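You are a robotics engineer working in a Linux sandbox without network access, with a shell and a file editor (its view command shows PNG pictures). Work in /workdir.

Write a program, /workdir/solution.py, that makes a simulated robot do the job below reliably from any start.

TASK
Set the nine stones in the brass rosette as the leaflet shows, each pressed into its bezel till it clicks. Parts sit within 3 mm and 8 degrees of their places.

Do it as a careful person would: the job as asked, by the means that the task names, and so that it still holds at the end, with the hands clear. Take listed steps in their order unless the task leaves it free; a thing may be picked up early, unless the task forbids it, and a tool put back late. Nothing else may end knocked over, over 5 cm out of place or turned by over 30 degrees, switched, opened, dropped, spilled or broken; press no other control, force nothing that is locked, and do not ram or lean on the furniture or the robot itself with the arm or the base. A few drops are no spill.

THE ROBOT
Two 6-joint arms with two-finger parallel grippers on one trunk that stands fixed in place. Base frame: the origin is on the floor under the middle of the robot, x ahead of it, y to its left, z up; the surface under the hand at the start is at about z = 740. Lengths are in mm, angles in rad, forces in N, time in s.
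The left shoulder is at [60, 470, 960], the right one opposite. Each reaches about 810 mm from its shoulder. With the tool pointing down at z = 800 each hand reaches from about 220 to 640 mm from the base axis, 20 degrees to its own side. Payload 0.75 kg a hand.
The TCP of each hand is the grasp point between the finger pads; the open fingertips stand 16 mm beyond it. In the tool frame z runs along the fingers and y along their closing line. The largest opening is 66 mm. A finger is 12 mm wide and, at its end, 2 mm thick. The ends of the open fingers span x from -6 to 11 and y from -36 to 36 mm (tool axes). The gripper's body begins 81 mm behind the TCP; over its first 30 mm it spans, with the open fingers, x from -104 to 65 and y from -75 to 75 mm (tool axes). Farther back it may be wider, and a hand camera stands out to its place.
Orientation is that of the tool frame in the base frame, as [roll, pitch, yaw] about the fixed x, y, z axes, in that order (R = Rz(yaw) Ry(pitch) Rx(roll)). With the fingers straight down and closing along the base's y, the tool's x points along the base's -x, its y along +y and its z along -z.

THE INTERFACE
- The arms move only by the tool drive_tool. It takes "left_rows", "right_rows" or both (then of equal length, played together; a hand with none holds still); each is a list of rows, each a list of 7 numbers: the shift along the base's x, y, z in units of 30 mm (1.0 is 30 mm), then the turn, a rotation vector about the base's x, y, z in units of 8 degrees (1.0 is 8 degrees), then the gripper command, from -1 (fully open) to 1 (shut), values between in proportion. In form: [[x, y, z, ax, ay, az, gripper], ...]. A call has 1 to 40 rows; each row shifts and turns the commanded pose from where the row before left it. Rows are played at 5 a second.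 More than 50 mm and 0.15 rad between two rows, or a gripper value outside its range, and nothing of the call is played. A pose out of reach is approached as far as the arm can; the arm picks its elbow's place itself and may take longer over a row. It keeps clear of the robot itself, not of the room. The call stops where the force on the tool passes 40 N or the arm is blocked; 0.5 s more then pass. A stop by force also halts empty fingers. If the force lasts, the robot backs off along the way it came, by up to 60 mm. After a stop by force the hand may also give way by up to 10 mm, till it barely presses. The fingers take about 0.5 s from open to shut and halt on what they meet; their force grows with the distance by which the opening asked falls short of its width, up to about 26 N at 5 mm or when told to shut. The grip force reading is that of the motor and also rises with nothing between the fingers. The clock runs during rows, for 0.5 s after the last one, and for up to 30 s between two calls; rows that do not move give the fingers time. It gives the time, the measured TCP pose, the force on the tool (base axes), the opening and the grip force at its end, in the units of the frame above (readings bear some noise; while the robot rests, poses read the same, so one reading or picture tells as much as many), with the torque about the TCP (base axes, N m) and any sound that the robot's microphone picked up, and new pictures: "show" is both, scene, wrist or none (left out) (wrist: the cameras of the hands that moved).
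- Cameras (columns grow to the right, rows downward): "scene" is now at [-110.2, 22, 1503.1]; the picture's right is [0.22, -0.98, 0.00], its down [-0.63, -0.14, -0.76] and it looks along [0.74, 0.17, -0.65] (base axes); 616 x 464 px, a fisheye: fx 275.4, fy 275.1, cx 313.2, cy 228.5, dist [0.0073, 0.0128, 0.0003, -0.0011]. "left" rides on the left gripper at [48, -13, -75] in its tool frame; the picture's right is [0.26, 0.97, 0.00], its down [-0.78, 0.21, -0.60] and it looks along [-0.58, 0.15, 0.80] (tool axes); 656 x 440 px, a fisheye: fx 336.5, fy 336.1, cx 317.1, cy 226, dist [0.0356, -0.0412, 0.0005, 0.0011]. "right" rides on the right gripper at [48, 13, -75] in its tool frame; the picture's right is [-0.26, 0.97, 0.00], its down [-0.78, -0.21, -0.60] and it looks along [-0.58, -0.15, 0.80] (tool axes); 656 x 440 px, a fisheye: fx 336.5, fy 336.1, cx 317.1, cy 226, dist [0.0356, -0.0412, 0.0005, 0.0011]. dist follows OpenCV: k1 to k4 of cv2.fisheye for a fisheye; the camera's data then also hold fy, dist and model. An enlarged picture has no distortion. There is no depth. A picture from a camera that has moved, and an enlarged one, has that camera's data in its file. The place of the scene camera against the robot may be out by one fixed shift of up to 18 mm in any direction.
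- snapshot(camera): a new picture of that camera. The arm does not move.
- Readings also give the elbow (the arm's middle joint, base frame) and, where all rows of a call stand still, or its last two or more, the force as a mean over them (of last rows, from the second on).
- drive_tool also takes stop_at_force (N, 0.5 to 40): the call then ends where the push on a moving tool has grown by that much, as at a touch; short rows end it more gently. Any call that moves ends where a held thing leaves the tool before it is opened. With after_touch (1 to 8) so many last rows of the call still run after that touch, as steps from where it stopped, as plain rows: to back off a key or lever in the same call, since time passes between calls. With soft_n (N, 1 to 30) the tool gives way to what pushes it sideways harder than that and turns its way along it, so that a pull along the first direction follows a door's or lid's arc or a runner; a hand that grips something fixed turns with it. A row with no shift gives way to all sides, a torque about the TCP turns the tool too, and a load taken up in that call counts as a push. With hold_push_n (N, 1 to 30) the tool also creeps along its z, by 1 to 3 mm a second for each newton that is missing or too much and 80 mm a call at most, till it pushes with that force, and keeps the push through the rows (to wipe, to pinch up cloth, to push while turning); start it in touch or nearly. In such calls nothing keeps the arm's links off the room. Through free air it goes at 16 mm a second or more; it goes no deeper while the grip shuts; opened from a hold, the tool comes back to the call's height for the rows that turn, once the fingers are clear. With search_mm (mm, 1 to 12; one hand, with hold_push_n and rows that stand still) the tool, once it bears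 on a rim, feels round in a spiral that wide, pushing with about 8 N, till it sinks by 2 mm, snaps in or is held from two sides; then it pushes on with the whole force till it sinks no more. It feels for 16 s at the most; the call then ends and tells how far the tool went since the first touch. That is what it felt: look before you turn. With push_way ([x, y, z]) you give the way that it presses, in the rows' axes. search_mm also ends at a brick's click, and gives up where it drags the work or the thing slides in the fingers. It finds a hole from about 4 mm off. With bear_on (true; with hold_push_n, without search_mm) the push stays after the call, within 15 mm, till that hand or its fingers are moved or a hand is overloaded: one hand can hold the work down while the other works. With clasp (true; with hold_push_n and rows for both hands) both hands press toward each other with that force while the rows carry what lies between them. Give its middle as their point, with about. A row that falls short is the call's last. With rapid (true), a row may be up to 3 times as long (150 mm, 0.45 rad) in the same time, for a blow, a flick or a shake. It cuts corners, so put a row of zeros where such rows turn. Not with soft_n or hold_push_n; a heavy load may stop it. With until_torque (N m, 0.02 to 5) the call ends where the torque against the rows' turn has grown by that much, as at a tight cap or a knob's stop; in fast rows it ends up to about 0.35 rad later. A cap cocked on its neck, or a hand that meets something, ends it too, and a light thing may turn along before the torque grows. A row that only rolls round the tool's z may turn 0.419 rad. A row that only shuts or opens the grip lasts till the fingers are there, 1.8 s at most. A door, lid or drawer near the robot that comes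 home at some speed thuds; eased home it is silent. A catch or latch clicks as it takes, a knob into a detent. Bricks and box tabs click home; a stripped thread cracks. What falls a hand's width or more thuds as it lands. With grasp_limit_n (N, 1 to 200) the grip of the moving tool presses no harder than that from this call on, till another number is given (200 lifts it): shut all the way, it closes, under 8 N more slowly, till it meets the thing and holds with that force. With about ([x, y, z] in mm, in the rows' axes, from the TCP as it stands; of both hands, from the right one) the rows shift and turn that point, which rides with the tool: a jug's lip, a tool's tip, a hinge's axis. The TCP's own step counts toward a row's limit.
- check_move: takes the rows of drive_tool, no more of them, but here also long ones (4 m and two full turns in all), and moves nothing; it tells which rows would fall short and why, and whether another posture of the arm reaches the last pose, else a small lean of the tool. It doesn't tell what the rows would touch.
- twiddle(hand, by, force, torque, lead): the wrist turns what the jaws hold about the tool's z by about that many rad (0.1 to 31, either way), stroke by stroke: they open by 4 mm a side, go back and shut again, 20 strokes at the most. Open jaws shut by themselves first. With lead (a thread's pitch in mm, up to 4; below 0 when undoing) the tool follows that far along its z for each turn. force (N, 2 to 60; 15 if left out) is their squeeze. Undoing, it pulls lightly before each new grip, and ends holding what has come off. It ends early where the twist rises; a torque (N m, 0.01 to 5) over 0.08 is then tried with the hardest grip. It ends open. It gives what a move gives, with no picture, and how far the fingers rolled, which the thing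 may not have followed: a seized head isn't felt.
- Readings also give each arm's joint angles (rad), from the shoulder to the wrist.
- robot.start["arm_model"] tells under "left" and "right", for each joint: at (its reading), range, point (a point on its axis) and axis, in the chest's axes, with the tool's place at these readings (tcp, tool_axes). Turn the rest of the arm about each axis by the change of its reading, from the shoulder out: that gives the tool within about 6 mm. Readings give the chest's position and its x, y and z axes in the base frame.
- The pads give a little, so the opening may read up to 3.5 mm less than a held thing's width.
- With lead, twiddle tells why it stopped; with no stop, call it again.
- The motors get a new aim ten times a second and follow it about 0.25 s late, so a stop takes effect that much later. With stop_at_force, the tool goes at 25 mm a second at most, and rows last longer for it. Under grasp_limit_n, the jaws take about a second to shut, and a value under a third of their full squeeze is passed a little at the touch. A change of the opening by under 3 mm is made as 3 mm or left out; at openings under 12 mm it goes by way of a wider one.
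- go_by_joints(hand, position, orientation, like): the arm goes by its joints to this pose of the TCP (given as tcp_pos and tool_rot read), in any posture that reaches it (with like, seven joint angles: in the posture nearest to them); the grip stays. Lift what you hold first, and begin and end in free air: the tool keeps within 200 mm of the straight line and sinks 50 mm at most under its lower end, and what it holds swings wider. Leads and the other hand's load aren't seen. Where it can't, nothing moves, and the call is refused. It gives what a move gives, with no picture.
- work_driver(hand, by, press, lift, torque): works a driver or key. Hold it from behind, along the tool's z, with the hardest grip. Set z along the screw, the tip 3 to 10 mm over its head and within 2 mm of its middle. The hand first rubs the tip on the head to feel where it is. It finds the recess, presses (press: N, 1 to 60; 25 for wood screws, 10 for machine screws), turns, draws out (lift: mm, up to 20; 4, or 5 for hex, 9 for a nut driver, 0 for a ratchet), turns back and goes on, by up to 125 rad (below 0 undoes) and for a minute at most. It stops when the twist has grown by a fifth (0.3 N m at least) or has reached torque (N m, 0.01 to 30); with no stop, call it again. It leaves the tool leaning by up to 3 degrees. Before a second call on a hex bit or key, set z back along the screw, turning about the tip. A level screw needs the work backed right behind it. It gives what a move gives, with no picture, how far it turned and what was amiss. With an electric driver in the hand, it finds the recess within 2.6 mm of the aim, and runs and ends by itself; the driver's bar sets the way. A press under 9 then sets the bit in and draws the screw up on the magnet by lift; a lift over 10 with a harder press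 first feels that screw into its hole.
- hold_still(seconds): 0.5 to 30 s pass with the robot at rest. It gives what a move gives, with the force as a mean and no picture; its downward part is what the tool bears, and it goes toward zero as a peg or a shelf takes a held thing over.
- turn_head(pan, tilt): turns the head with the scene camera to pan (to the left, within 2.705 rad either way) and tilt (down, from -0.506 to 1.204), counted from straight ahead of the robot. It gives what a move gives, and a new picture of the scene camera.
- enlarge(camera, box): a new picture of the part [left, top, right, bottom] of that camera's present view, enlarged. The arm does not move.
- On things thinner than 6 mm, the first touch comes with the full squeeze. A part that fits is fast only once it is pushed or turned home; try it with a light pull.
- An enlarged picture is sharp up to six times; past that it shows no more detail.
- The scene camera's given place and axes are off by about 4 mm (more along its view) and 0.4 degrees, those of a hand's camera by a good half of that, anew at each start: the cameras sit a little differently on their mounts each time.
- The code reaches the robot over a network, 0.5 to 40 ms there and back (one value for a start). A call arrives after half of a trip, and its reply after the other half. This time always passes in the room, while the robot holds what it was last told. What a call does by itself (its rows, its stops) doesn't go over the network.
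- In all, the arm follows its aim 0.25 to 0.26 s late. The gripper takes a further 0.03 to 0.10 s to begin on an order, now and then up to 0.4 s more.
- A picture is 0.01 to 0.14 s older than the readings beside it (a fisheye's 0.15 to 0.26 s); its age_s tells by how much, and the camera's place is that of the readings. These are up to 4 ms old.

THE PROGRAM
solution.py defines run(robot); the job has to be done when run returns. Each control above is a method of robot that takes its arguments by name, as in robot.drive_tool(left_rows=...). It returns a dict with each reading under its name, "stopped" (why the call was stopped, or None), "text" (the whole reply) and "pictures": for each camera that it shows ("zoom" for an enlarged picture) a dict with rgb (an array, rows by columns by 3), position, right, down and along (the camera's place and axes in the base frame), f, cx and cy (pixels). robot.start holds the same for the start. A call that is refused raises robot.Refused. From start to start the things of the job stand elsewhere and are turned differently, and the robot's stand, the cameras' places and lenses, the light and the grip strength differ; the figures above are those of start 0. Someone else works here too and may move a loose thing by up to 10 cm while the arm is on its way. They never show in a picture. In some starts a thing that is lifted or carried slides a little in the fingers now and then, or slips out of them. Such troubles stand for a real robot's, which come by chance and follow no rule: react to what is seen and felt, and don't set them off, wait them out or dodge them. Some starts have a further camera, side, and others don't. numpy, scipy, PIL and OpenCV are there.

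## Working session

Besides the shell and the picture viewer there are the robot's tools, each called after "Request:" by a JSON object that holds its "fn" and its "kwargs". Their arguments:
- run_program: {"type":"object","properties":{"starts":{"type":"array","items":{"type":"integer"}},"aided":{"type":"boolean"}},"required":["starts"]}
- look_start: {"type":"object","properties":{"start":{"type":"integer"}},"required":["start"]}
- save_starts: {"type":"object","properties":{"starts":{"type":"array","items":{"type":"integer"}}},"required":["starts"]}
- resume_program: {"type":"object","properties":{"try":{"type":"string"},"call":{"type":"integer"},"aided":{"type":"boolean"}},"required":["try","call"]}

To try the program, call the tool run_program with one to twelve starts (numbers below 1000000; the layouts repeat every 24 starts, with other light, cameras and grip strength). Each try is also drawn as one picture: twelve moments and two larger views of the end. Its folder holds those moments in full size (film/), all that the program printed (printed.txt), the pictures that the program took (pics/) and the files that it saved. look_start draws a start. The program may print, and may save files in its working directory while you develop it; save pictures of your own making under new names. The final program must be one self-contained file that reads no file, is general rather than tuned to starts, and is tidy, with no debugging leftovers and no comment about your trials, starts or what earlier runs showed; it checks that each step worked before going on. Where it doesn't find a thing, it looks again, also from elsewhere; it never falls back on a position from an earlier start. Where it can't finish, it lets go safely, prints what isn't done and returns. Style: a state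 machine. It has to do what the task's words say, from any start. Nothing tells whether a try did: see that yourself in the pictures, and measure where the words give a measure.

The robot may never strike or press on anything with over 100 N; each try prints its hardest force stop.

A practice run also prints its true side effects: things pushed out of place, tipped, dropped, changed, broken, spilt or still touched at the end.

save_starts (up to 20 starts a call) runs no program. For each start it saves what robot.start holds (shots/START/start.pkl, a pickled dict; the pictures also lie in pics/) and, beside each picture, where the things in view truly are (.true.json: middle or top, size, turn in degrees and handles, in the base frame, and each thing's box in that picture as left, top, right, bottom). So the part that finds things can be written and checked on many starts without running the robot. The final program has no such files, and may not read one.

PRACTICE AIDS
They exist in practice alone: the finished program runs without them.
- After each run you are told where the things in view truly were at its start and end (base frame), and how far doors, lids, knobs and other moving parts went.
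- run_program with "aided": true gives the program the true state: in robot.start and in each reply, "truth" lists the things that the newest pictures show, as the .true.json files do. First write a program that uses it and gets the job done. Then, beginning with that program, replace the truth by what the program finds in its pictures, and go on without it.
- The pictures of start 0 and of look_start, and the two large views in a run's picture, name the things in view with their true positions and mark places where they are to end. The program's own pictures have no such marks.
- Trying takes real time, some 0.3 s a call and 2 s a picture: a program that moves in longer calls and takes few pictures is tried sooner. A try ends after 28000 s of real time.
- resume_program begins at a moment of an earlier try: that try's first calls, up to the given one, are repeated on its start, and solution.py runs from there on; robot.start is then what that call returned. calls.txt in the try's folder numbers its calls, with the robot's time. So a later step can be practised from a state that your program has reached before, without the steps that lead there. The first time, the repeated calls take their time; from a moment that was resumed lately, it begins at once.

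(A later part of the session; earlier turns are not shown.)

```bash
cd /workdir; ls runs | tail -20; wc -l dev/p*.py; cat dev/mk.sh; cat dev/e3.py; for d in runs/017_*; do echo == $d; cat $d/printed.txt | tail -20; done
```

```text
009_start0
010_start0
011_start0
012_start0
013_start0
014_start0
014_start1
014_start2
014_start3
015_start1
015_start2
015_start3
016_start28
016_start29
016_start3
016_start30
016_start31
017_start28
017_start31
017_start7
  281 dev/p1.py
  347 dev/p2.py
  266 dev/p3.py
  127 dev/p4.py
  169 dev/p5.py
  358 dev/p6.py
   14 dev/plot.py
 1562 total
#!/bin/bash
cd /workdir; cat dev/p[0-9].py dev/hook.py > dev/core.py
if [ "$1" == "final" ]; then cat dev/p[0-9].py | grep -v '#dbg$' > solution.py; else cat dev/core.py $1 > solution.py; fi

def experiment(robot):
    job = Job(robot); job.survey()
    job.stone = max(job.scene.loose, key=lambda s: min(a.distance(job.scene.loose[s][:2, 3]) for a in job.arms))
    for k in range(3):
        try:
            job.shift(); break
        except Setback as e:
            print(e); dbg('SETBACK', e); job.recover(); job.survey()
    job.survey()
    job.goal = on_table(job.workplace, yaw_of(job.home))
    for s in in_the_way(job.scene, job.workplace):
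        job.stone = s; job.shift(); job.survey()
    job.slide(); job.survey()
    job.scene.filled = []
    job.goal = job.home
    job.slide(); job.survey()
    print(apart(job.scene.rosette, job.home))
== runs/017_start28
Traceback (most recent call last):
  File "solution.py", line 1574, in run
    try: (globals().get('experiment') or _main)(Rec(robot))
         ~~~~~~~~~~~~~~~~~~~~~~~~~~~~~~~~~~~~~~^^^^^^^^^^^^
  File "solution.py", line 1595, in experiment
    job.slide(); job.survey()
    ~~~~~~~~~^^
  File "solution.py", line 1325, in slide
    self.drag(arm, end)
    ~~~~~~~~~^^^^^^^^^^
  File "solution.py", line 1483, in drag
    arm.move(goal, step=12, free=False, start=start)
    ~~~~~~~~^^^^^^^^^^^^^^^^^^^^^^^^^^^^^^^^^^^^^^^^
  File "solution.py", line 819, in move
    self.play(aims)
    ~~~~~~~~~^^^^^^
  File "solution.py", line 785, in play
    raise Setback("the %s arm was stopped: %s" % (self.side, reply["stopped"]))
<run_path>.Setback: the right arm was stopped: stopped in row 4 (right hand): the held thing left the tool; the commanded pose is now the measured one

== runs/017_start31
Traceback (most recent call last):
  File "solution.py", line 1574, in run
    try: (globals().get('experiment') or _main)(Rec(robot))
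         ~~~~~~~~~~~~~~~~~~~~~~~~~~~~~~~~~~~~~~^^^^^^^^^^^^
  File "solution.py", line 1595, in experiment
    job.slide(); job.survey()
    ~~~~~~~~~^^
  File "solution.py", line 1325, in slide
    self.drag(arm, end)
    ~~~~~~~~~^^^^^^^^^^
  File "solution.py", line 1483, in drag
    arm.move(goal, step=12, free=False, start=start)
    ~~~~~~~~^^^^^^^^^^^^^^^^^^^^^^^^^^^^^^^^^^^^^^^^
  File "solution.py", line 819, in move
    self.play(aims)
    ~~~~~~~~~^^^^^^
  File "solution.py", line 785, in play
    raise Setback("the %s arm was stopped: %s" % (self.side, reply["stopped"]))
<run_path>.Setback: the left arm was stopped: stopped in row 6 (left hand): the held thing left the tool; the commanded pose is now the measured one

== runs/017_start7
Traceback (most recent call last):
  File "solution.py", line 1574, in run
    try: (globals().get('experiment') or _main)(Rec(robot))
         ~~~~~~~~~~~~~~~~~~~~~~~~~~~~~~~~~~~~~~^^^^^^^^^^^^
  File "solution.py", line 1595, in experiment
    job.slide(); job.survey()
    ~~~~~~~~~^^
  File "solution.py", line 1325, in slide
    self.drag(arm, end)
    ~~~~~~~~~^^^^^^^^^^
  File "solution.py", line 1483, in drag
    arm.move(goal, step=12, free=False, start=start)
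    ~~~~~~~~^^^^^^^^^^^^^^^^^^^^^^^^^^^^^^^^^^^^^^^^
  File "solution.py", line 819, in move
    self.play(aims)
    ~~~~~~~~~^^^^^^
  File "solution.py", line 785, in play
    raise Setback("the %s arm was stopped: %s" % (self.side, reply["stopped"]))
<run_path>.Setback: the left arm was stopped: stopped in row 6 (left hand): the held thing left the tool; the commanded pose is now the measured one
```

```bash
cd /workdir; cat dev/p1.py dev/p3.py
```

```text
"""Sets the nine stones of the wall charm into its brass rosette, in the leaflet's order.

The rosette lies too far out for a hand to come straight down on every bezel.  So one arm slides
it closer, sets the stones and slides it back; the other arm passes over the stones on its side.
Things are located by fitting their edges to the pictures, and the same fits calibrate the arms.

Lengths are in mm, angles in rad, forces in N.  A frame is a 4 x 4 matrix.  The world is the base
frame as the scene camera sees it, with the table top at TABLE.
"""
import re
from dataclasses import dataclass
from enum import Enum, auto
from functools import cached_property

import cv2
import numpy as np
from scipy.optimize import least_squares
from scipy.spatial.transform import Rotation

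DEG = np.pi / 180
TABLE = 740.0
UP = np.array([0.0, 0.0, 1.0])


# ---------------------------------------------------------------- geometry

def frame(position=(0, 0, 0), axes=np.eye(3)):
    result = np.eye(4)
    result[:3, :3], result[:3, 3] = axes, position
    return result


def invert(pose):
    return frame(-pose[:3, :3].T @ pose[:3, 3], pose[:3, :3].T)


def apply(pose, points):
    return np.asarray(points, float) @ pose[:3, :3].T + pose[:3, 3]


def from_vector(vector):
    """The frame with this shift and rotation vector."""
    return frame(vector[:3], Rotation.from_rotvec(vector[3:]).as_matrix())


def to_vector(pose):
    return np.r_[pose[:3, 3], Rotation.from_matrix(pose[:3, :3]).as_rotvec()]


def about_z(angle):
    c, s = np.cos(angle), np.sin(angle)
    return np.array([[c, -s, 0], [s, c, 0], [0, 0, 1]])


def about_y(angle):
    c, s = np.cos(angle), np.sin(angle)
    return np.array([[c, 0, s], [0, 1, 0], [-s, 0, c]])


def turned(angle):
    return frame(axes=about_z(angle))


def on_table(spot, yaw=0.0):
    return frame([spot[0], spot[1], TABLE], about_z(yaw))


def raised(pose, height):
    return frame(pose[:3, 3] + height * UP, pose[:3, :3])


def yaw_of(pose):
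    return np.arctan2(pose[1, 0] - pose[0, 1], pose[0, 0] + pose[1, 1])


def tilt_of(pose):
    return np.arccos(np.clip(pose[2, 2], -1, 1))


def wrap(angle, period=2 * np.pi):
    return (angle + period / 2) % period - period / 2


def length(vectors):
    return np.linalg.norm(vectors, axis=-1)


def with_z(points, z):
    points = np.asarray(points, float)
    return np.concatenate([points, np.broadcast_to(z, points.shape[:-1])[..., None]], -1)


def off_segment(points, start, end):
    """Distances of points from the stretch between start and end."""
    way = end - start
    share = np.clip((points - start) @ way / max(way @ way, 1e-9), 0, 1)
    return length(points - start - share[..., None] * way)


def ellipse(a, b, corners, phase=0.0):
    angles = np.arange(corners) * 2 * np.pi / corners + phase
    return np.c_[a * np.cos(angles), b * np.sin(angles)]


def mirrored(*half):
    half = np.array(half, float)
    return np.r_[half, (half * [1, -1])[::-1][half[::-1, 1] != 0]]


def side_normals(polygon):
    sides = np.roll(polygon, -1, 0) - polygon
    return sides[:, ::-1] * [1, -1] / np.maximum(length(sides), 1e-9)[:, None]


def grown(polygon, margin):
    after = side_normals(polygon)
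    before = np.roll(after, 1, 0)
    return polygon + margin * (after + before) / (1 + np.sum(after * before, 1))[:, None]


def divide(polygon, step):
    """Evenly spread places on a polygon: the side of each, and its share of that side."""
    sides = length(np.roll(polygon, -1, 0) - polygon)
    ends = np.cumsum(sides)
    along = np.arange(step / 2, ends[-1], step)
    side = np.searchsorted(ends, along)
    return side, (1 - (ends[side] - along) / sides[side])[:, None]


def between(corners, side, share):
    return corners[side] * (1 - share) + np.roll(corners, -1, 0)[side] * share


# ---------------------------------------------------------------- the parts

GIRDLE, CROWN = 12.0, 17.0      # a stone's straight wall ends at GIRDLE, its top at CROWN
TOP_SHARE = 0.61                # size of a cut stone's flat top against its outline
PLATE_TOP, RIM_TOP = 4.6, 10.0  # heights of the rosette's plate and of its bezels
SEAT_FLOOR = 5.3                # of a stone that has clicked in
SEAT_RING, LOBE = 66.0, 32.0
ROSETTE_RADIUS = SEAT_RING + LOBE
LEAFLET_WIDTH = 420.0
GRIP_HEIGHT = 6.0               # of the fingertips over a stone's bottom


@dataclass
class Grip:
    place: np.ndarray   # of the hand in the frame of the thing held
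    width: float
    risk: float         # how readily the thing turns or slides out of it


def pinches(outline, height):
    """For each closing direction, the best place for the fingertips on an upright prism."""
    rim = between(outline, *divide(outline, 0.1))

    def span(angle, across):
        local = rim @ about_z(angle)[:2, :2]
        touched = local[abs(local[:, 0] - across) < 4.5, 1]
        return touched.min(), touched.max()

    def pinch(angle, across):
        low, high = span(angle, across)
        width = high - low
        sliding = max(width - np.ptp(span(angle, across + step)) for step in (-2, 0, 2)) / 4
        turning = max(width - np.ptp(span(angle + step, across)) for step in (-0.1, 0, 0.1)) / (0.1 * width)
        place = turned(angle) @ frame([across, (low + high) / 2, height])
        return Grip(place, width, sliding + turning + 0.01 * abs(across) + 0.002 * width)

    return [min((pinch(angle, across) for across in range(-4, 5)), key=lambda grip: grip.risk)
            for angle in np.arange(0, 360, 5) * DEG]


@dataclass(eq=False)
class Stone:
    """A stone's make.  Its frame lies in its bottom face, x pointing away from the rosette's middle."""
    name: str
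    outline: np.ndarray
    domed: bool
    symmetry: int       # number of turns in which it fits its bezel
    bearing: float      # of its bezel from the rosette's loop, in degrees; None in the middle
    hue: float          # in degrees; None for black
    chroma: float

    @cached_property
    def seat(self):
        if self.bearing is None:
            return frame([0, 0, SEAT_FLOOR])
        return turned(self.bearing * DEG) @ frame([SEAT_RING, 0, SEAT_FLOOR])

    @cached_property
    def corners(self):
        rings = [(1, 0), (1, GIRDLE)]
        if self.domed:
            rings += [(np.cos(a), GIRDLE + (CROWN - GIRDLE) * np.sin(a)) for a in np.array([22, 45, 68, 85]) * DEG]
        else:
            rings += [(TOP_SHARE, CROWN)]
        return np.vstack([with_z(self.outline * scale, z) for scale, z in rings])

    @cached_property
    def radius(self):
        return length(self.outline).max()

    @cached_property
    def grips(self):
        return pinches(self.outline, GRIP_HEIGHT)

    def overhang(self, offset):
        """How far the bottom's edge stands out over its seated outline, at this offset from the seat."""
        moves = apply(offset, with_z(self.outline, 0))[:, :2] - self.outline
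        normals = side_normals(self.outline)
        return max(np.sum(moves * normals, 1).max(), np.sum(moves * np.roll(normals, 1, 0), 1).max())


STONES = (  # in the leaflet's order
    Stone("glass eye", ellipse(18.6, 18.6, 48), True, 48, None, -99, 0.62),
    Stone("jade oblong", mirrored((8, 12.85), (6.83, 15), (-6.83, 15), (-8, 12.85)),
          False, 2, 180, 170, 0.46),
    Stone("turquoise drop", mirrored((18.15, 1.27), (0.99, 10.39), (-3.55, 10.98), (-8.18, 9.62), (-11.63, 6.61),
                                     (-13.58, 2.31)), True, 1, 0, -150, 0.7),
    Stone("onyx hexagon", ellipse(13.53, 13.53, 6, 30 * DEG), False, 6, 90, None, 0),
    Stone("lapis oval", ellipse(15, 10, 16), True, 2, 270, -106, 0.67),
    Stone("rose quartz marquise", mirrored((17.6, 0), (11.8, 5), (5.9, 8.1), (0, 9.1), (-5.9, 8.1), (-11.8, 5), (-17.6, 0)),
          True, 2, 135, 16, 0.25),
    Stone("carnelian square", mirrored((11, 9), (9, 11), (-9, 11), (-11, 9)), False, 4, 315, 39, 0.9),
    Stone("amethyst trapeze", mirrored((9.06, 12.99), (7.64, 14.64), (-9.73, 8.55), (-11.1, 7.01)),
          False, 1, 45, -54, 0.45),
    Stone("citrine triangle", mirrored((14.46, 2.66), (-4.94, 13.88), (-9.5, 11.24)),
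          False, 3, 225, 83, 0.64),
)
EYE = STONES[0]


def plate_outline():
    half = np.pi / 8
    notch = SEAT_RING * np.cos(half) + np.sqrt(LOBE ** 2 - (SEAT_RING * np.sin(half)) ** 2)
    span = np.arctan2(notch * np.sin(half), notch * np.cos(half) - SEAT_RING)
    angles = np.linspace(-span, span, 13)[:-1]
    lobe = np.c_[SEAT_RING + LOBE * np.cos(angles), LOBE * np.sin(angles)]
    return np.vstack([lobe @ about_z(2 * half * k)[:2, :2].T for k in range(8)])


PLATE = plate_outline()


def rosette_edges():
    """Places where brass meets something else, in the rosette's frame (x toward its loop).

    Each has the corners of its cross-section, its outward normal, the side that the brass is on,
    and the index of the stone that hides it when set (or -1).
    """
    sections, normals, sides, owners = [], [], [], []

    def add(polygon, step, section, outward, brass, owner):
        side, share = divide(polygon, step)
        points, normal = between(polygon, side, share), side_normals(polygon)[side]
        keep = (points[:, 0] < 90) | (abs(points[:, 1]) > 13)
        points, normal = points[keep], normal[keep]
        sections.append(np.stack([with_z(points + normal * out, z) for out, z in section], 1))
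        normals.append(with_z(normal * outward, 0))
        sides.append(np.full(len(points), brass))
        owners.append(np.full(len(points), owner))

    rim = [(-0.98, RIM_TOP - 1.9), (-0.38, RIM_TOP), (0.83, RIM_TOP), (1.09, RIM_TOP - 1.13)]
    for index, stone in enumerate(STONES):
        inner = ellipse(19.03, 19.03, 16) if stone is EYE else stone.outline
        line = apply(stone.seat, with_z(grown(inner, 1.7), 0))[:, :2]
        add(line, 2.0, rim, 1, 1, -1)
        add(line, 2.0, rim, -1, 1, index)
    add(PLATE, 3.0, [(0, PLATE_TOP), (0, 0.8)] * 2, 1, -1, -1)
    return [np.concatenate(part) for part in (sections, normals, sides, owners)]


EDGE_SECTIONS, EDGE_NORMALS, EDGE_BRASS, EDGE_OWNERS = rosette_edges()


def finger(opening, side, height=16):
    """The end of a finger in the hand's frame: origin between the fingertips, y across them, z to the wrist."""
    return np.array([[x, side * (opening / 2 + y), z] for z in (0, height)
                     for x in (-5 - 0.19 * z, 5 + 0.35 * z) for y in (0.09 * z - 0.1, 1.55 + 0.46 * z)])


# ---------------------------------------------------------------- the arms

class Setback(Exception):
    """A step didn't work out; the program lets go, looks again and goes on from what it sees."""


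UPPER_ARM, UPPER_BEND, FOREARM, WRIST = np.hypot(59.55, 300), np.arctan2(59.55, 300), 300.0, 199.8
HAND = frame([3.5, 0, 16], np.diag([-1.0, 1.0, -1.0]))  # in the tool's frame
HAND_BODY = np.array([[x, y, z] for x in (-62, 108) for y in (-75, 75) for z in (97, 127)], float)
HAND_BOX = [150, 10, 490, 350]  # the part of a hand camera's picture that is enlarged
JOINT_LOW = np.array([-3.0, -1.7, 0.4, -1.0, 0.16, -2.9])
JOINT_HIGH = np.array([3.0, 1.22, 2.9, 1.0, 2.1, 2.9])
FRICTION = np.array([1.8, 13, 6, 2, 3.5, 2]) / 1000  # how far a joint's aim leads it, to either side
DROOP = np.array([0, -20, -10, 0, 2, 0]) / 1000
LEVERS = np.array([500, 500, 400, 200, 200, 30])  # mm at the fingertips for each rad
FULL_OPENING = 66.0
CREEP = 0.4     # mm that a row with hold_push_n goes through free air, for each N
SLANT = 0.2     # of the line on which a hand comes in: mm toward the shoulder for each mm down
# Errors of the readings: joint offsets, sag of three joints, shift of the base, offset of the hand.
ERROR_SPREAD = np.r_[[0.04] * 6, [0.015] * 3, 12, 12, 5, [1.5] * 3, [0.005] * 3]


class Arm:
    """One arm: where its hand truly is, and moves that make up for the friction in its joints."""

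    def __init__(self, robot, side):
        self.robot, self.side = robot, side
        self.sense = -1 if side == "left" else 1
        self.shoulder = np.array([60, -470.0 * self.sense, 960])
        self.errors = np.zeros(len(ERROR_SPREAD))
        self.sightings = []
        self.calibrated = False
        self.eye = None         # the camera in the hand's frame
        self.opening = FULL_OPENING
        self.droop = DROOP.copy()
        self.heading = np.zeros(6)  # the way each joint went last
        self.parked = False
        self.creeping = False
        self.clicked = False
        self.read(robot.start)
        self.aim = self.joints

    # Kinematics

    def tool_at(self, joints):
        waist = about_z(self.sense * joints[0])
        forearm = waist @ about_y(joints[1] + joints[2])
        axes = forearm @ about_z(self.sense * joints[3]) @ about_y(joints[4]) @ about_z(self.sense * joints[5])
        upper = waist @ about_y(joints[1] + UPPER_BEND)
        return frame(self.shoulder + UPPER_ARM * upper[:, 2] + FOREARM * forearm[:, 2] + WRIST * axes[:, 2], axes)

    def joints_for_tool(self, tool):
        wrist = tool[:3, 3] - WRIST * tool[:3, 2] - self.shoulder
        bend = np.arccos(np.clip((wrist @ wrist - UPPER_ARM ** 2 - FOREARM ** 2) / (2 * UPPER_ARM * FOREARM), -1, 1))
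        upper = (np.arctan2(length(wrist[:2]), wrist[2])
                 - np.arctan2(FOREARM * np.sin(bend), UPPER_ARM + FOREARM * np.cos(bend)))
        waist = np.arctan2(wrist[1], wrist[0])
        rest = (about_z(waist) @ about_y(upper + bend)).T @ tool[:3, :3]
        return np.array([self.sense * waist, upper - UPPER_BEND, bend + UPPER_BEND,
                         self.sense * np.arctan2(rest[1, 2], rest[0, 2]), np.arccos(np.clip(rest[2, 2], -1, 1)),
                         self.sense * np.arctan2(rest[2, 1], -rest[2, 0])])

    @staticmethod
    def misreading(joints, errors):
        pitches = np.cumsum(joints[[1, 2, 4]]) + [UPPER_BEND, 0, 0]
        overhang = np.cumsum((np.sin(pitches) * [UPPER_ARM, FOREARM, WRIST])[::-1])[::-1]
        result = errors[:6].copy()
        result[[1, 2, 4]] += errors[6:9] * (overhang - [500, 250, 0]) / 500
        return result

    def hand_at(self, joints, errors):
        tool = self.tool_at(joints + self.misreading(joints, errors))
        return frame(errors[9:12]) @ tool @ HAND @ from_vector(errors[12:])

    def joints_for(self, hand):
        """The joint readings at which the hand truly has this pose."""
        true = self.joints_for_tool(frame(-self.errors[9:12]) @ hand @ invert(HAND @ from_vector(self.errors[12:])))
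        return true - self.misreading(true - self.errors[:6], self.errors)

    def margin(self, hand):
        """How far the nearest joint stays from its limit at this pose; below 0 if it is out of reach."""
        joints = self.joints_for(hand)
        return min((joints - JOINT_LOW).min(), (JOINT_HIGH - joints).min())

    def bearing(self, spot):
        way = spot[:2] - self.shoulder[:2]
        return np.arctan2(way[1], way[0])

    def distance(self, spots):
        return length(spots[..., :2] - self.shoulder[:2])

    @property
    def hand(self):
        return self.hand_at(self.joints, self.errors)

    # Seeing and calibrating

    def look(self):
        if self.creeping:   # pictures are older than the readings beside them
            self.read(self.robot.hold_still(seconds=0.5))
        picture = self.robot.enlarge(camera=self.side, box=HAND_BOX)["pictures"]["zoom"]
        if self.eye is None:
            given = invert(self.tool_at(self.joints) @ HAND) @ camera_of(picture)
            fit = fit_fingers(View(picture, given), self.width)
            dbg('fingers', self.side, fit.share, fit.pose[:3, 3])  #dbg
            if fit.share < 0.5:
                raise Setback("the %s hand's camera doesn't show its fingertips" % self.side)
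            self.eye = invert(fit.pose) @ given
        return View(picture, self.hand @ self.eye)

    def learn(self, view, seen, known, spread):
        """Refits the arm's errors to one more sighting of a known frame; returns how that moves what was seen."""
        sighting = (self.joints, self.eye @ invert(view.camera) @ seen, invert(known), np.array(spread))
        apart = [old for old in self.sightings if abs(old[0] - self.joints).max() > 0.08]
        self.sightings = apart[-30:] + [sighting]

        def misfit(scaled):
            errors = scaled * ERROR_SPREAD
            return np.concatenate([scaled] + [to_vector(back @ self.hand_at(joints, errors) @ local) / sigma
                                              for joints, local, back, sigma in self.sightings])

        before = self.hand
        self.errors = least_squares(misfit, self.errors / ERROR_SPREAD, loss="soft_l1", f_scale=2, max_nfev=12).x * ERROR_SPREAD
        change = self.hand @ invert(before)
        view.camera = change @ view.camera
        dbg('learn', self.side, 'before', to_vector(invert(known) @ seen) * MD, 'after', to_vector(invert(known) @ change @ seen) * MD)  #dbg
        return change

    # Moving

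    def read(self, reply):
        side = self.side
        axes = Rotation.from_euler("xyz", reply[side + "_tool_rot"]).as_matrix()
        self.joints = self.joints_for_tool(frame(reply[side + "_tcp_pos"], axes))
        self.width = reply[side + "_width"]
        self.force = np.array(reply.get(side + "_mean force", reply[side + "_contact_force"]))
        self.clicked |= re.search(r"heard:.*(snap|click)", reply["text"]) is not None

    def play(self, aims, rest=2):
        """Sends the arm through these joint aims, one row each, and lets it come to rest."""
        grip = 1 - 2 * self.opening / FULL_OPENING
        tools = [self.tool_at(aim) for aim in (self.aim, *aims)]
        rows = []
        for start, end in zip(tools, tools[1:]):
            shift = (end[:3, 3] - start[:3, 3]) / 30
            turn = to_vector(end @ invert(start))[3:] / (8 * DEG)
            parts = int(max(length(shift) / 1.6, length(turn) / 1.05)) + 1
            rows += [[*map(float, np.r_[shift, turn] / parts), grip]] * parts
        rows += [[0.0] * 6 + [grip]] * rest
        self.parked = self.creeping = False
        for first in range(0, len(rows), 40):
            reply = self.robot.drive_tool(**{self.side + "_rows": rows[first:first + 40]})
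            self.read(reply)
            if reply["stopped"]:
                self.aim = self.joints
                raise Setback("the %s arm was stopped: %s" % (self.side, reply["stopped"]))
        if aims:
            self.aim = aims[-1]
        trace(self)  #dbg

    def way(self, first, goal, step):
        """Joint readings along a straight, gently begun and ended line from the first ones to the goal."""
        last = self.joints_for(goal)
        start = self.hand_at(first, self.errors)[:3, 3]
        count = int(1.5 * max(length(goal[:3, 3] - start) / step, abs(last - first).max() / 0.12)) + 1
        times = np.arange(1, count + 1) / count
        way = []
        for share in times ** 2 * (3 - 2 * times):
            axes = self.hand_at(first + share * (last - first), self.errors)[:3, :3]
            way.append(self.joints_for(frame(start + share * (goal[:3, 3] - start), axes)))
        return way

    def move(self, goal, step=35, free=True, start=None):
        """Moves the hand to a pose.  In `free` air the miss teaches how far the joints droop.

        A hand that trails its last goal under a load keeps up the pull if that goal is given as `start`.
        """
        if free and self.margin(goal) < -0.06:
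            raise Setback("a pose is out of the %s arm's reach" % self.side)
        aims, aim = [], self.aim
        reached = self.joints if start is None else self.joints_for(start)
        for joints in self.way(reached, goal, step):
            going = abs(joints - reached) * LEVERS > 0.12
            self.heading = np.where(going, np.sign(joints - reached), self.heading)
            aim = np.where(going, joints + self.droop + self.heading * FRICTION, aim)
            reached = np.where(going, joints, reached)
            aims.append(aim)
        moved = aim != self.aim
        self.goal = reached  #dbg
        self.play(aims)
        if free:
            self.droop = np.where(moved, self.aim - self.joints - self.heading * FRICTION, self.droop)

    def miss(self, goal):
        return goal[:3, 3] - self.hand[:3, 3]

    def push(self, way, force, rows=1):
        """Lets the hand creep along a way till it bears with this force, or the rows are over."""
        hand, before = self.hand, self.joints
        start, end = (self.tool_at(self.joints_for(frame(hand[:3, 3] + shift, hand[:3, :3]))) for shift in (0, way))
        still = [0.0] * 6 + [1 - 2 * self.opening / FULL_OPENING]
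        reply = self.robot.drive_tool(**{self.side + "_rows": [still] * rows}, hold_push_n=float(force),
                                      push_way=(end - start)[:3, 3].tolist())
        self.read(reply)
        self.creeping = True
        self.heading = np.where(abs(self.joints - before) > 0.002, np.sign(self.joints - before), self.heading)
        self.aim = self.joints + self.droop + self.heading * FRICTION

    def outward(self, pose):
        return about_z(self.bearing(pose[:2, 3]))[:, 0]

    def over(self, goal, height):
        """The pose at this height on the line along which `approach` comes down to the goal."""
        return frame(goal[:3, 3] + height * UP + SLANT * np.clip(height - 1, 0, 20) * self.outward(goal), goal[:3, :3])

    def approach(self, goal, height=0.0):
        """Creeps down to a height over the goal, or till something holds the hand up.

        A joint that turns back throws the fingertips off by some mm.  On a steep line toward
        the shoulder none has to, and creeping is steadier than plain rows are.
        """
        outward = self.outward(goal)
        across = np.cross(UP, outward)
        held_up = 0.0
        while -self.miss(goal)[2] > height + 0.4:
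            above = -self.miss(goal)[2]
            drop = min(above - height, np.clip(above / 3, 1.5, 3.5))
            miss = self.miss(self.over(goal, above - drop))
            way = (np.clip(0.9 * miss @ outward, -0.55 * drop, 0) * outward
                   + np.clip(0.9 * miss @ across, -drop, drop) * across - drop * UP)
            self.push(way, max(length(way) / CREEP, 1.5))
            dbg('   creep %.1f' % -self.miss(goal)[2], 'way', np.array([way @ outward, way @ across, way[2]]), 'off', -np.array([self.miss(goal) @ outward, self.miss(goal) @ across]), 'F', self.force)  #dbg
            held_up = held_up + max(drop, 1.5) if above + self.miss(goal)[2] < 0.3 * drop else 0.0
            if held_up > 4 and (self.force[2] > 5 or drop < 1) or held_up > 20:
                break

    def slacken(self):
        """Stops pulling at what the fingers hold."""
        self.play([self.joints + self.droop + self.heading * FRICTION])

    def set_opening(self, opening):
        self.opening = float(np.clip(opening, 0, FULL_OPENING))
        self.play([], rest=4)

    def rise(self, height):
        """Goes up till the fingertips are this high over the table, drawing in if the arm is too short."""
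        goal = raised(self.hand, TABLE + height - self.hand[2, 3])
        while self.joints_for(goal)[2] < JOINT_LOW[2]:
            goal[:3, 3] -= 3 * self.outward(goal)
        if self.miss(goal)[2] > 10:
            self.move(goal, step=20, free=False)

    def park(self):
        """Takes the hand out of the scene camera's way; going by joints also makes its aim known exactly."""
        if self.parked:
            return
        tool = frame([300, -450 * self.sense, 1000], HAND[:3, :3])
        self.rise(110)
        self.aim = self.joints_for_tool(tool)
        reply = self.robot.go_by_joints(hand=self.side, position=tool[:3, 3].tolist(), orientation=[np.pi, 0.0, np.pi],
                                        like=np.insert(self.aim, 2, 0).tolist())
        self.read(reply)
        self.droop = DROOP.copy()
        self.parked = True
```

```bash
cd /workdir; cat dev/p6.py
```

```text
# ---------------------------------------------------------------- the job

OVER_RIM = RIM_TOP - SEAT_FLOOR + 1.5   # of a stone over its seat, where it has to be lined up
IN_BEZEL = 3.0                          # a stone that rests higher over its seat is caught on the rim
STRIDE = 35.0                           # by which the rosette is slid between two looks
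PATIENCE = 100                          # how many states may pass with no further stone set


class State(Enum):
    SURVEY = auto()     # park the arms and look over the table
    DECIDE = auto()     # choose the next step from what was seen
    SEARCH = auto()     # look for a missing stone with the hands' cameras
    SLIDE = auto()      # slide the rosette to the workplace, or back
    SHIFT = auto()      # move a stone off the rosette, out of its way, or into the worker's reach
    PICK = auto()       # take the next stone
    INSERT = auto()     # lower it into its bezel and let go
    PRESS = auto()      # press it home
    RECOVER = auto()    # let go safely after a setback
    FINISH = auto()
    END = auto()


@dataclass
class Load:
    """A stone between the fingers."""
    pose: np.ndarray        # in the hand's frame
    look: Fit               # its last fit in that frame, at the depth that its size suggests
    taken_at: np.ndarray    # the hand's pose as it took it


class Job:
    def __init__(self, robot):
        self.robot = robot
        self.arms = [Arm(robot, side) for side in ("left", "right")]
        self.scene = Scene(robot)
        self.worker = None      # the arm that sets the stones
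        self.workplace = None
        self.home = None        # where the rosette lay at first
        self.stone = None       # the one being dealt with
        self.load = None
        self.rosette = None     # as a hand's camera has last seen it
        self.goal = None        # of a slide
        self.nudges = 0         # short slides that bring the rosette home
        self.patience = PATIENCE

    def run(self):
        steps = {State.SURVEY: self.survey, State.DECIDE: self.decide, State.SEARCH: self.search,
                 State.SLIDE: self.slide, State.SHIFT: self.shift, State.PICK: self.pick,
                 State.INSERT: self.insert, State.PRESS: self.press, State.RECOVER: self.recover,
                 State.FINISH: self.finish}
        state = State.SURVEY
        while state is not State.END:
            dbg('==', state.name, self.stone and self.stone.name)  #dbg
            try:
                state = steps[state]()
            except (Setback, self.robot.Refused) as trouble:
                print("Setback:", trouble)
                dbg('SETBACK', trouble)  #dbg
                state = State.RECOVER if self.patience > -8 else State.FINISH
            self.patience -= 1

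    # States

    def survey(self):
        for arm in self.arms:
            arm.park()
        self.scene.survey()
        if self.home is None:
            self.home = self.scene.rosette
            self.worker, self.workplace = plan_workplace(self.arms, self.scene)
            dbg('worker', self.worker.side, self.workplace, self.scene.leaflet[:2, 3])  #dbg
        return State.DECIDE

    def decide(self):
        scene = self.scene
        if self.patience < 0:
            return State.FINISH
        if len(scene.filled) == len(STONES):
            distance, turn = apart(scene.rosette, self.home)
            if max(distance / 1.5, turn / DEG) < max(1, self.nudges / 2):
                return State.FINISH
            self.nudges += distance < 15
            self.goal = self.home
            return State.SLIDE
        if length(scene.rosette[:2, 3] - self.workplace) > 10:
            blocking = in_the_way(scene, self.workplace)
            if blocking:
                self.stone = blocking[0]
                return State.SHIFT
            self.goal = on_table(self.workplace, yaw_of(self.home))
            return State.SLIDE
        self.workplace = scene.rosette[:2, 3]
        self.stone = STONES[len(scene.filled)]
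        if self.stone not in scene.loose:
            return State.SEARCH
        if scene.on_rosette(scene.loose[self.stone][:2, 3]) or not plan_setting(self.worker, scene, self.stone):
            return State.SHIFT
        return State.PICK

    def search(self):
        scene = self.scene
        for arm in sorted(self.arms, key=lambda arm: arm is not self.worker):
            self.calibrate(arm)
            arm.opening = FULL_OPENING
            views = plan_views(arm, scene, scene.rosette[:2, 3], 3, (130, 190))
            for spot in LOOKOUTS * [1, -arm.sense]:
                views += plan_views(arm, scene, spot, 1, (190, 130))
            for hand in views:
                arm.move(hand)
                if scene.find_stray(self.stone, arm.look()):
                    arm.park()
                    return State.DECIDE
            arm.park()
        self.patience -= PATIENCE // 4
        raise Setback("the %s isn't to be seen" % self.stone.name)

    def slide(self):
        arm, scene = self.worker, self.scene
        self.calibrate(arm)
        grip, end = plan_slide(arm, scene, self.goal)
        dbg('slide', arm.side, 'lean', tilt_of(grip) / DEG, scene.rosette[:2, 3], end[:2, 3])  #dbg
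        arm.opening = 58.0
        self.rosette = scene.rosette
        arm.move(arm.over(self.rosette @ grip, HOVER))
        self.see_rosette(arm, arm.look(), FAR)
        arm.move(arm.over(self.rosette @ grip, 24))
        arm.approach(self.rosette @ grip)
        dbg('at grip', arm.miss(self.rosette @ grip), arm.force)  #dbg
        arm.set_opening(0)
        dbg('gripped', arm.width, arm.force)  #dbg
        if not 40 < arm.width < 47:
            raise Setback("the fingers missed the rosette's middle bezel")
        self.drag(arm, end)
        arm.slacken()
        self.let_go(arm)
        return State.SURVEY

    def shift(self):
        stone, scene = self.stone, self.scene
        plan = plan_shift(self.arms, self.worker, scene, stone, self.workplace)
        if plan is None:
            raise Setback("neither hand can take the %s" % stone.name)
        arm, grasp, spot = plan
        dbg('shift', arm.side, tilt_of(grasp.hand) / DEG, spot)  #dbg
        self.take(arm, grasp)
        self.put_down(arm, set_down_pose(arm, arm.hand, self.load.pose, spot))
        return State.SURVEY

    def pick(self):
        arm = self.worker
        self.take(arm, plan_setting(arm, self.scene, self.stone))
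        self.see_load(arm, arm.look())
        return State.INSERT

    def insert(self):
        arm, stone, load = self.worker, self.stone, self.load
        self.rosette = self.scene.rosette
        seat = stone.seat @ turned(seat_turn(arm, self.rosette, stone, load.pose)[1])

        def over_seat(height):
            return raised(self.rosette @ seat, height) @ invert(load.pose)

        def offset():
            return invert(self.rosette @ seat) @ arm.hand @ load.pose

        def watch(sight):
            view = arm.look()
            self.see_load(arm, view)
            self.see_rosette(arm, view, sight)

        arm.clicked = False
        arm.move(over_seat(CARRY - SEAT_FLOOR), step=25)
        watch(NEAR)
        for _ in range(4):
            arm.move(arm.over(over_seat(OVER_RIM), 32))
            arm.move(arm.over(over_seat(OVER_RIM), 19))
            arm.approach(over_seat(OVER_RIM), 7)
            watch(CLOSE)
            arm.approach(over_seat(OVER_RIM))
            dbg('OFFSET', to_vector(offset()) * MD, 'overhang', stone.overhang(offset()), arm.force)  #dbg
            if stone.overhang(offset()) > 1.1:
                continue
            arm.approach(over_seat(-3))
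            dbg('OFFSET', to_vector(offset()) * MD, 'overhang', stone.overhang(offset()), arm.force)  #dbg
            if arm.clicked or offset()[2, 3] < IN_BEZEL:
                self.let_go(arm)
                return State.PRESS
        raise Setback("the %s doesn't go into its bezel" % stone.name)

    def press(self):
        arm, stone = self.worker, self.stone
        self.see_rosette(arm, arm.look(), CLOSE)
        top = frame(apply(self.rosette @ stone.seat, CROWN * UP), about_z(yaw_of(arm.hand)))
        arm.set_opening(0)
        arm.move(arm.over(raised(top, 3), 16))
        arm.approach(raised(top, 3))
        arm.approach(raised(top, -4))
        dbg('touch', arm.miss(top))  #dbg
        if abs(arm.miss(top)[2]) > IN_BEZEL + 0.3:
            raise Setback("the %s doesn't lie in its bezel" % stone.name)
        for force in (12, 17, 22, 26, 30, 30):
            heard = arm.clicked
            arm.push(-UP - 0.4 * arm.outward(top), force, 6)
            dbg('press', force, arm.miss(top), arm.force, arm.clicked)  #dbg
            if heard:
                break
        arm.move(raised(top, 40))
        if not arm.clicked:
            raise Setback("the %s hasn't clicked" % stone.name)
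        self.count_click()
        return State.SURVEY

    def recover(self):
        for arm in self.arms:
            if not arm.parked and self.load and arm.width > 8 and not arm.clicked:
                arm.rise(CARRY + 15)
                self.put_down(arm, self.load.taken_at)
            elif not arm.parked:
                self.let_go(arm)
            arm.park()
        if self.worker and self.worker.clicked:
            self.count_click()
        return State.SURVEY

    def finish(self):
        left = [stone.name for stone in STONES if stone not in self.scene.filled]
        print("Not set: %s." % ", ".join(left) if left else "All nine stones have clicked in.")
        if self.home is not None:
            print("The rosette lies %.0f mm from where it lay at first." % apart(self.scene.rosette, self.home)[0])
        return State.END

    # Steps that the states share

    def count_click(self):
        self.scene.filled.append(self.stone)
        self.worker.clicked = False
        self.patience = PATIENCE

    def calibrate(self, arm):
        """Before an arm's first use, views of the rosette tell how its readings are off."""
        if arm.calibrated:
            return
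        self.rosette = self.scene.rosette
        for hand in plan_views(arm, self.scene, self.rosette[:2, 3], 5):
            arm.move(hand)
            self.see_rosette(arm, arm.look(), FAR)
        arm.calibrated = True

    def see_rosette(self, arm, view, sight):
        """Finds the rosette in a hand's view.  Unless that is a close one, the arm learns from it."""
        filled = self.scene.filled
        solids = [(arm.hand, finger(arm.width, side, 60)) for side in (-1, 1)]
        if self.load:
            solids.append((arm.hand @ self.load.pose, self.stone.corners))
        fit = fit_rosette(view, self.rosette, sight, 5 if sight is FAR else 3, filled, solids)
        if fit.share < 0.55:
            scope = (40, 14 * DEG, (-24, -12, 0, 12, 24)) if sight is FAR else (16, 4 * DEG)
            other = fit_rosette(view, search_rosette(view, self.rosette, *scope), sight, 5, filled, solids)
            fit = other if other.share > fit.share else fit
        dbg('  rosette', fit.share, fit.count, to_vector(invert(self.rosette) @ fit.pose) * MD)  #dbg
        keep('rosette', view, guess=self.rosette, pose=fit.pose, share=fit.share, filled=len(filled), solids=solids, sight=sight)  #dbg
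        if fit.share < 0.4 or fit.count < 50:
            raise Setback("the rosette isn't where it was")
        self.rosette = fit.pose
        if sight is not CLOSE:
            tilt = 0.004 if sight is FAR else 0.05
            self.rosette = arm.learn(view, fit.pose, self.scene.rosette, (1, 1, 0.6, tilt, tilt, 0.005)) @ fit.pose

    def see_load(self, arm, view):
        """Checks that the stone still sits in the fingers as it did, and follows its creep."""
        load = self.load
        fit = fit_stone(view, self.stone, arm.hand @ load.look.pose, GRIPPED, 0.8)
        dbg('  held', fit.share, to_vector(invert(arm.hand @ load.look.pose) @ fit.pose) * MD, arm.width)  #dbg
        keep('held', view, stone=self.stone.name, guess=arm.hand @ load.look.pose, pose=fit.pose, share=fit.share, hand=arm.hand, width=arm.width)  #dbg
        fit.pose = invert(arm.hand) @ fit.pose
        if arm.width < 8 or fit.share < 0.65 * load.look.share or apart(fit.pose, load.look.pose)[0] > 0.55:
            raise Setback("the %s has slid in the fingers" % self.stone.name)
        load.pose, load.look = load.pose @ invert(load.look.pose) @ fit.pose, fit

    def drag(self, arm, end):
        """Draws the gripped rosette over the table, steered by the scene camera since the arm gives way."""
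        scene, goal = self.scene, arm.hand
        course = end[:3, 3] - scene.rosette[:3, 3]
        for _ in range(int(length(course) / STRIDE) + 10):
            rest = end[:3, 3] - scene.rosette[:3, 3]
            turn = wrap(yaw_of(end) - yaw_of(scene.rosette))
            if length(rest) < 1 and abs(turn) < DEG or rest @ course < 0:
                break
            start, before = goal, arm.hand
            goal = frame(start[:3, 3] + 0.9 * rest * min(1, STRIDE / length(rest)), about_z(0.6 * turn) @ start[:3, :3])
            arm.move(goal, step=12, free=False, start=start)
            dbg('slid', arm.miss(goal), arm.force, arm.width)  #dbg
            if arm.width < 40 or length(arm.miss(goal)) > 28:
                raise Setback("the rosette doesn't follow the hand")
            scene.follow_rosette(-arm.miss(before))

    def take(self, arm, grasp):
        """Picks the stone up, from the table or from where it has strayed on the rosette."""
        stone = self.stone
        self.calibrate(arm)
        known = pose = self.scene.loose.pop(stone)
        astray = self.scene.on_rosette(known[:2, 3])
        place = invert(known) @ grasp.hand
        dbg('take', arm.side, 'risk', grasp.grip.risk, 'width', grasp.grip.width, 'q', arm.joints_for(grasp.hand))  #dbg
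        arm.opening = open_for(grasp.grip)
        for height, shift, turn in ((HOVER, 25, np.pi), (22, 6, 10 * DEG)):
            arm.move(arm.over(pose @ place, height))
            view = arm.look()
            fit = search_stone(view, stone, pose, shift, ASKEW if astray else STANDING, turn)
            dbg('  stone', fit.share, fit.count, to_vector(invert(pose) @ fit.pose) * MD)  #dbg
            keep('stone', view, stone=stone.name, guess=pose, pose=fit.pose, share=fit.share)  #dbg
            if fit.share < (0.35 if astray else 0.55):
                raise Setback("the %s isn't where it was" % stone.name)
            seen = fit.pose
            if apart(seen, pose)[0] > 12 or apart(seen, pose)[1] > 15 * DEG:
                self.scene.note(stone, seen)
                raise Setback("the %s doesn't lie as it seemed to" % stone.name)
            if height == HOVER and not astray:
                seen = arm.learn(view, seen, raised(known, 1), (2, 2, 1, 1, 1, 1)) @ seen
            bias = seen[2, 3] - known[2, 3]
            pose = upright(view.lowered(seen, bias))
        arm.approach(pose @ place)
        dbg('at grip', arm.miss(pose @ place), arm.force)  #dbg
        self.load = Load(invert(arm.hand) @ pose, fit, arm.hand)
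        arm.set_opening(0)
        dbg('gripped', arm.width, 'of', grasp.grip.width, arm.force)  #dbg
        if astray and arm.clicked:
            raise Setback("the %s has clicked in under the fingers" % stone.name)
        if abs(arm.width + 1 - grasp.grip.width) > (8 if astray else 4):
            raise Setback("the fingers haven't got the %s" % stone.name)
        if not astray:
            view = arm.look()
            fit = search_stone(view, stone, view.lowered(pose, -bias), 4, GRIPPED, 15 * DEG)
            dbg('  first', fit.share, to_vector(invert(view.lowered(pose, -bias)) @ fit.pose) * MD)  #dbg
            keep('first', view, stone=stone.name, guess=view.lowered(pose, -bias), pose=fit.pose, share=fit.share, hand=arm.hand)  #dbg
            if fit.share < 0.45:
                raise Setback("the %s sits awry in the fingers" % stone.name)
            self.load.pose = invert(arm.hand) @ view.lowered(fit.pose, bias)
            self.load.look = Fit(invert(arm.hand) @ fit.pose, fit.share, fit.count)
        arm.move(raised(arm.hand, CARRY), step=20)

    def put_down(self, arm, hand):
        arm.move(raised(hand, CARRY), step=25)
        arm.move(raised(hand, 12))
        arm.approach(raised(hand, -5))
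        dbg('down', arm.miss(hand), arm.force)  #dbg
        self.let_go(arm)

    def let_go(self, arm):
        arm.set_opening(max(arm.opening, arm.width + 10))
        self.load = None
        arm.rise(50)


def run(robot):
    Job(robot).run()
```

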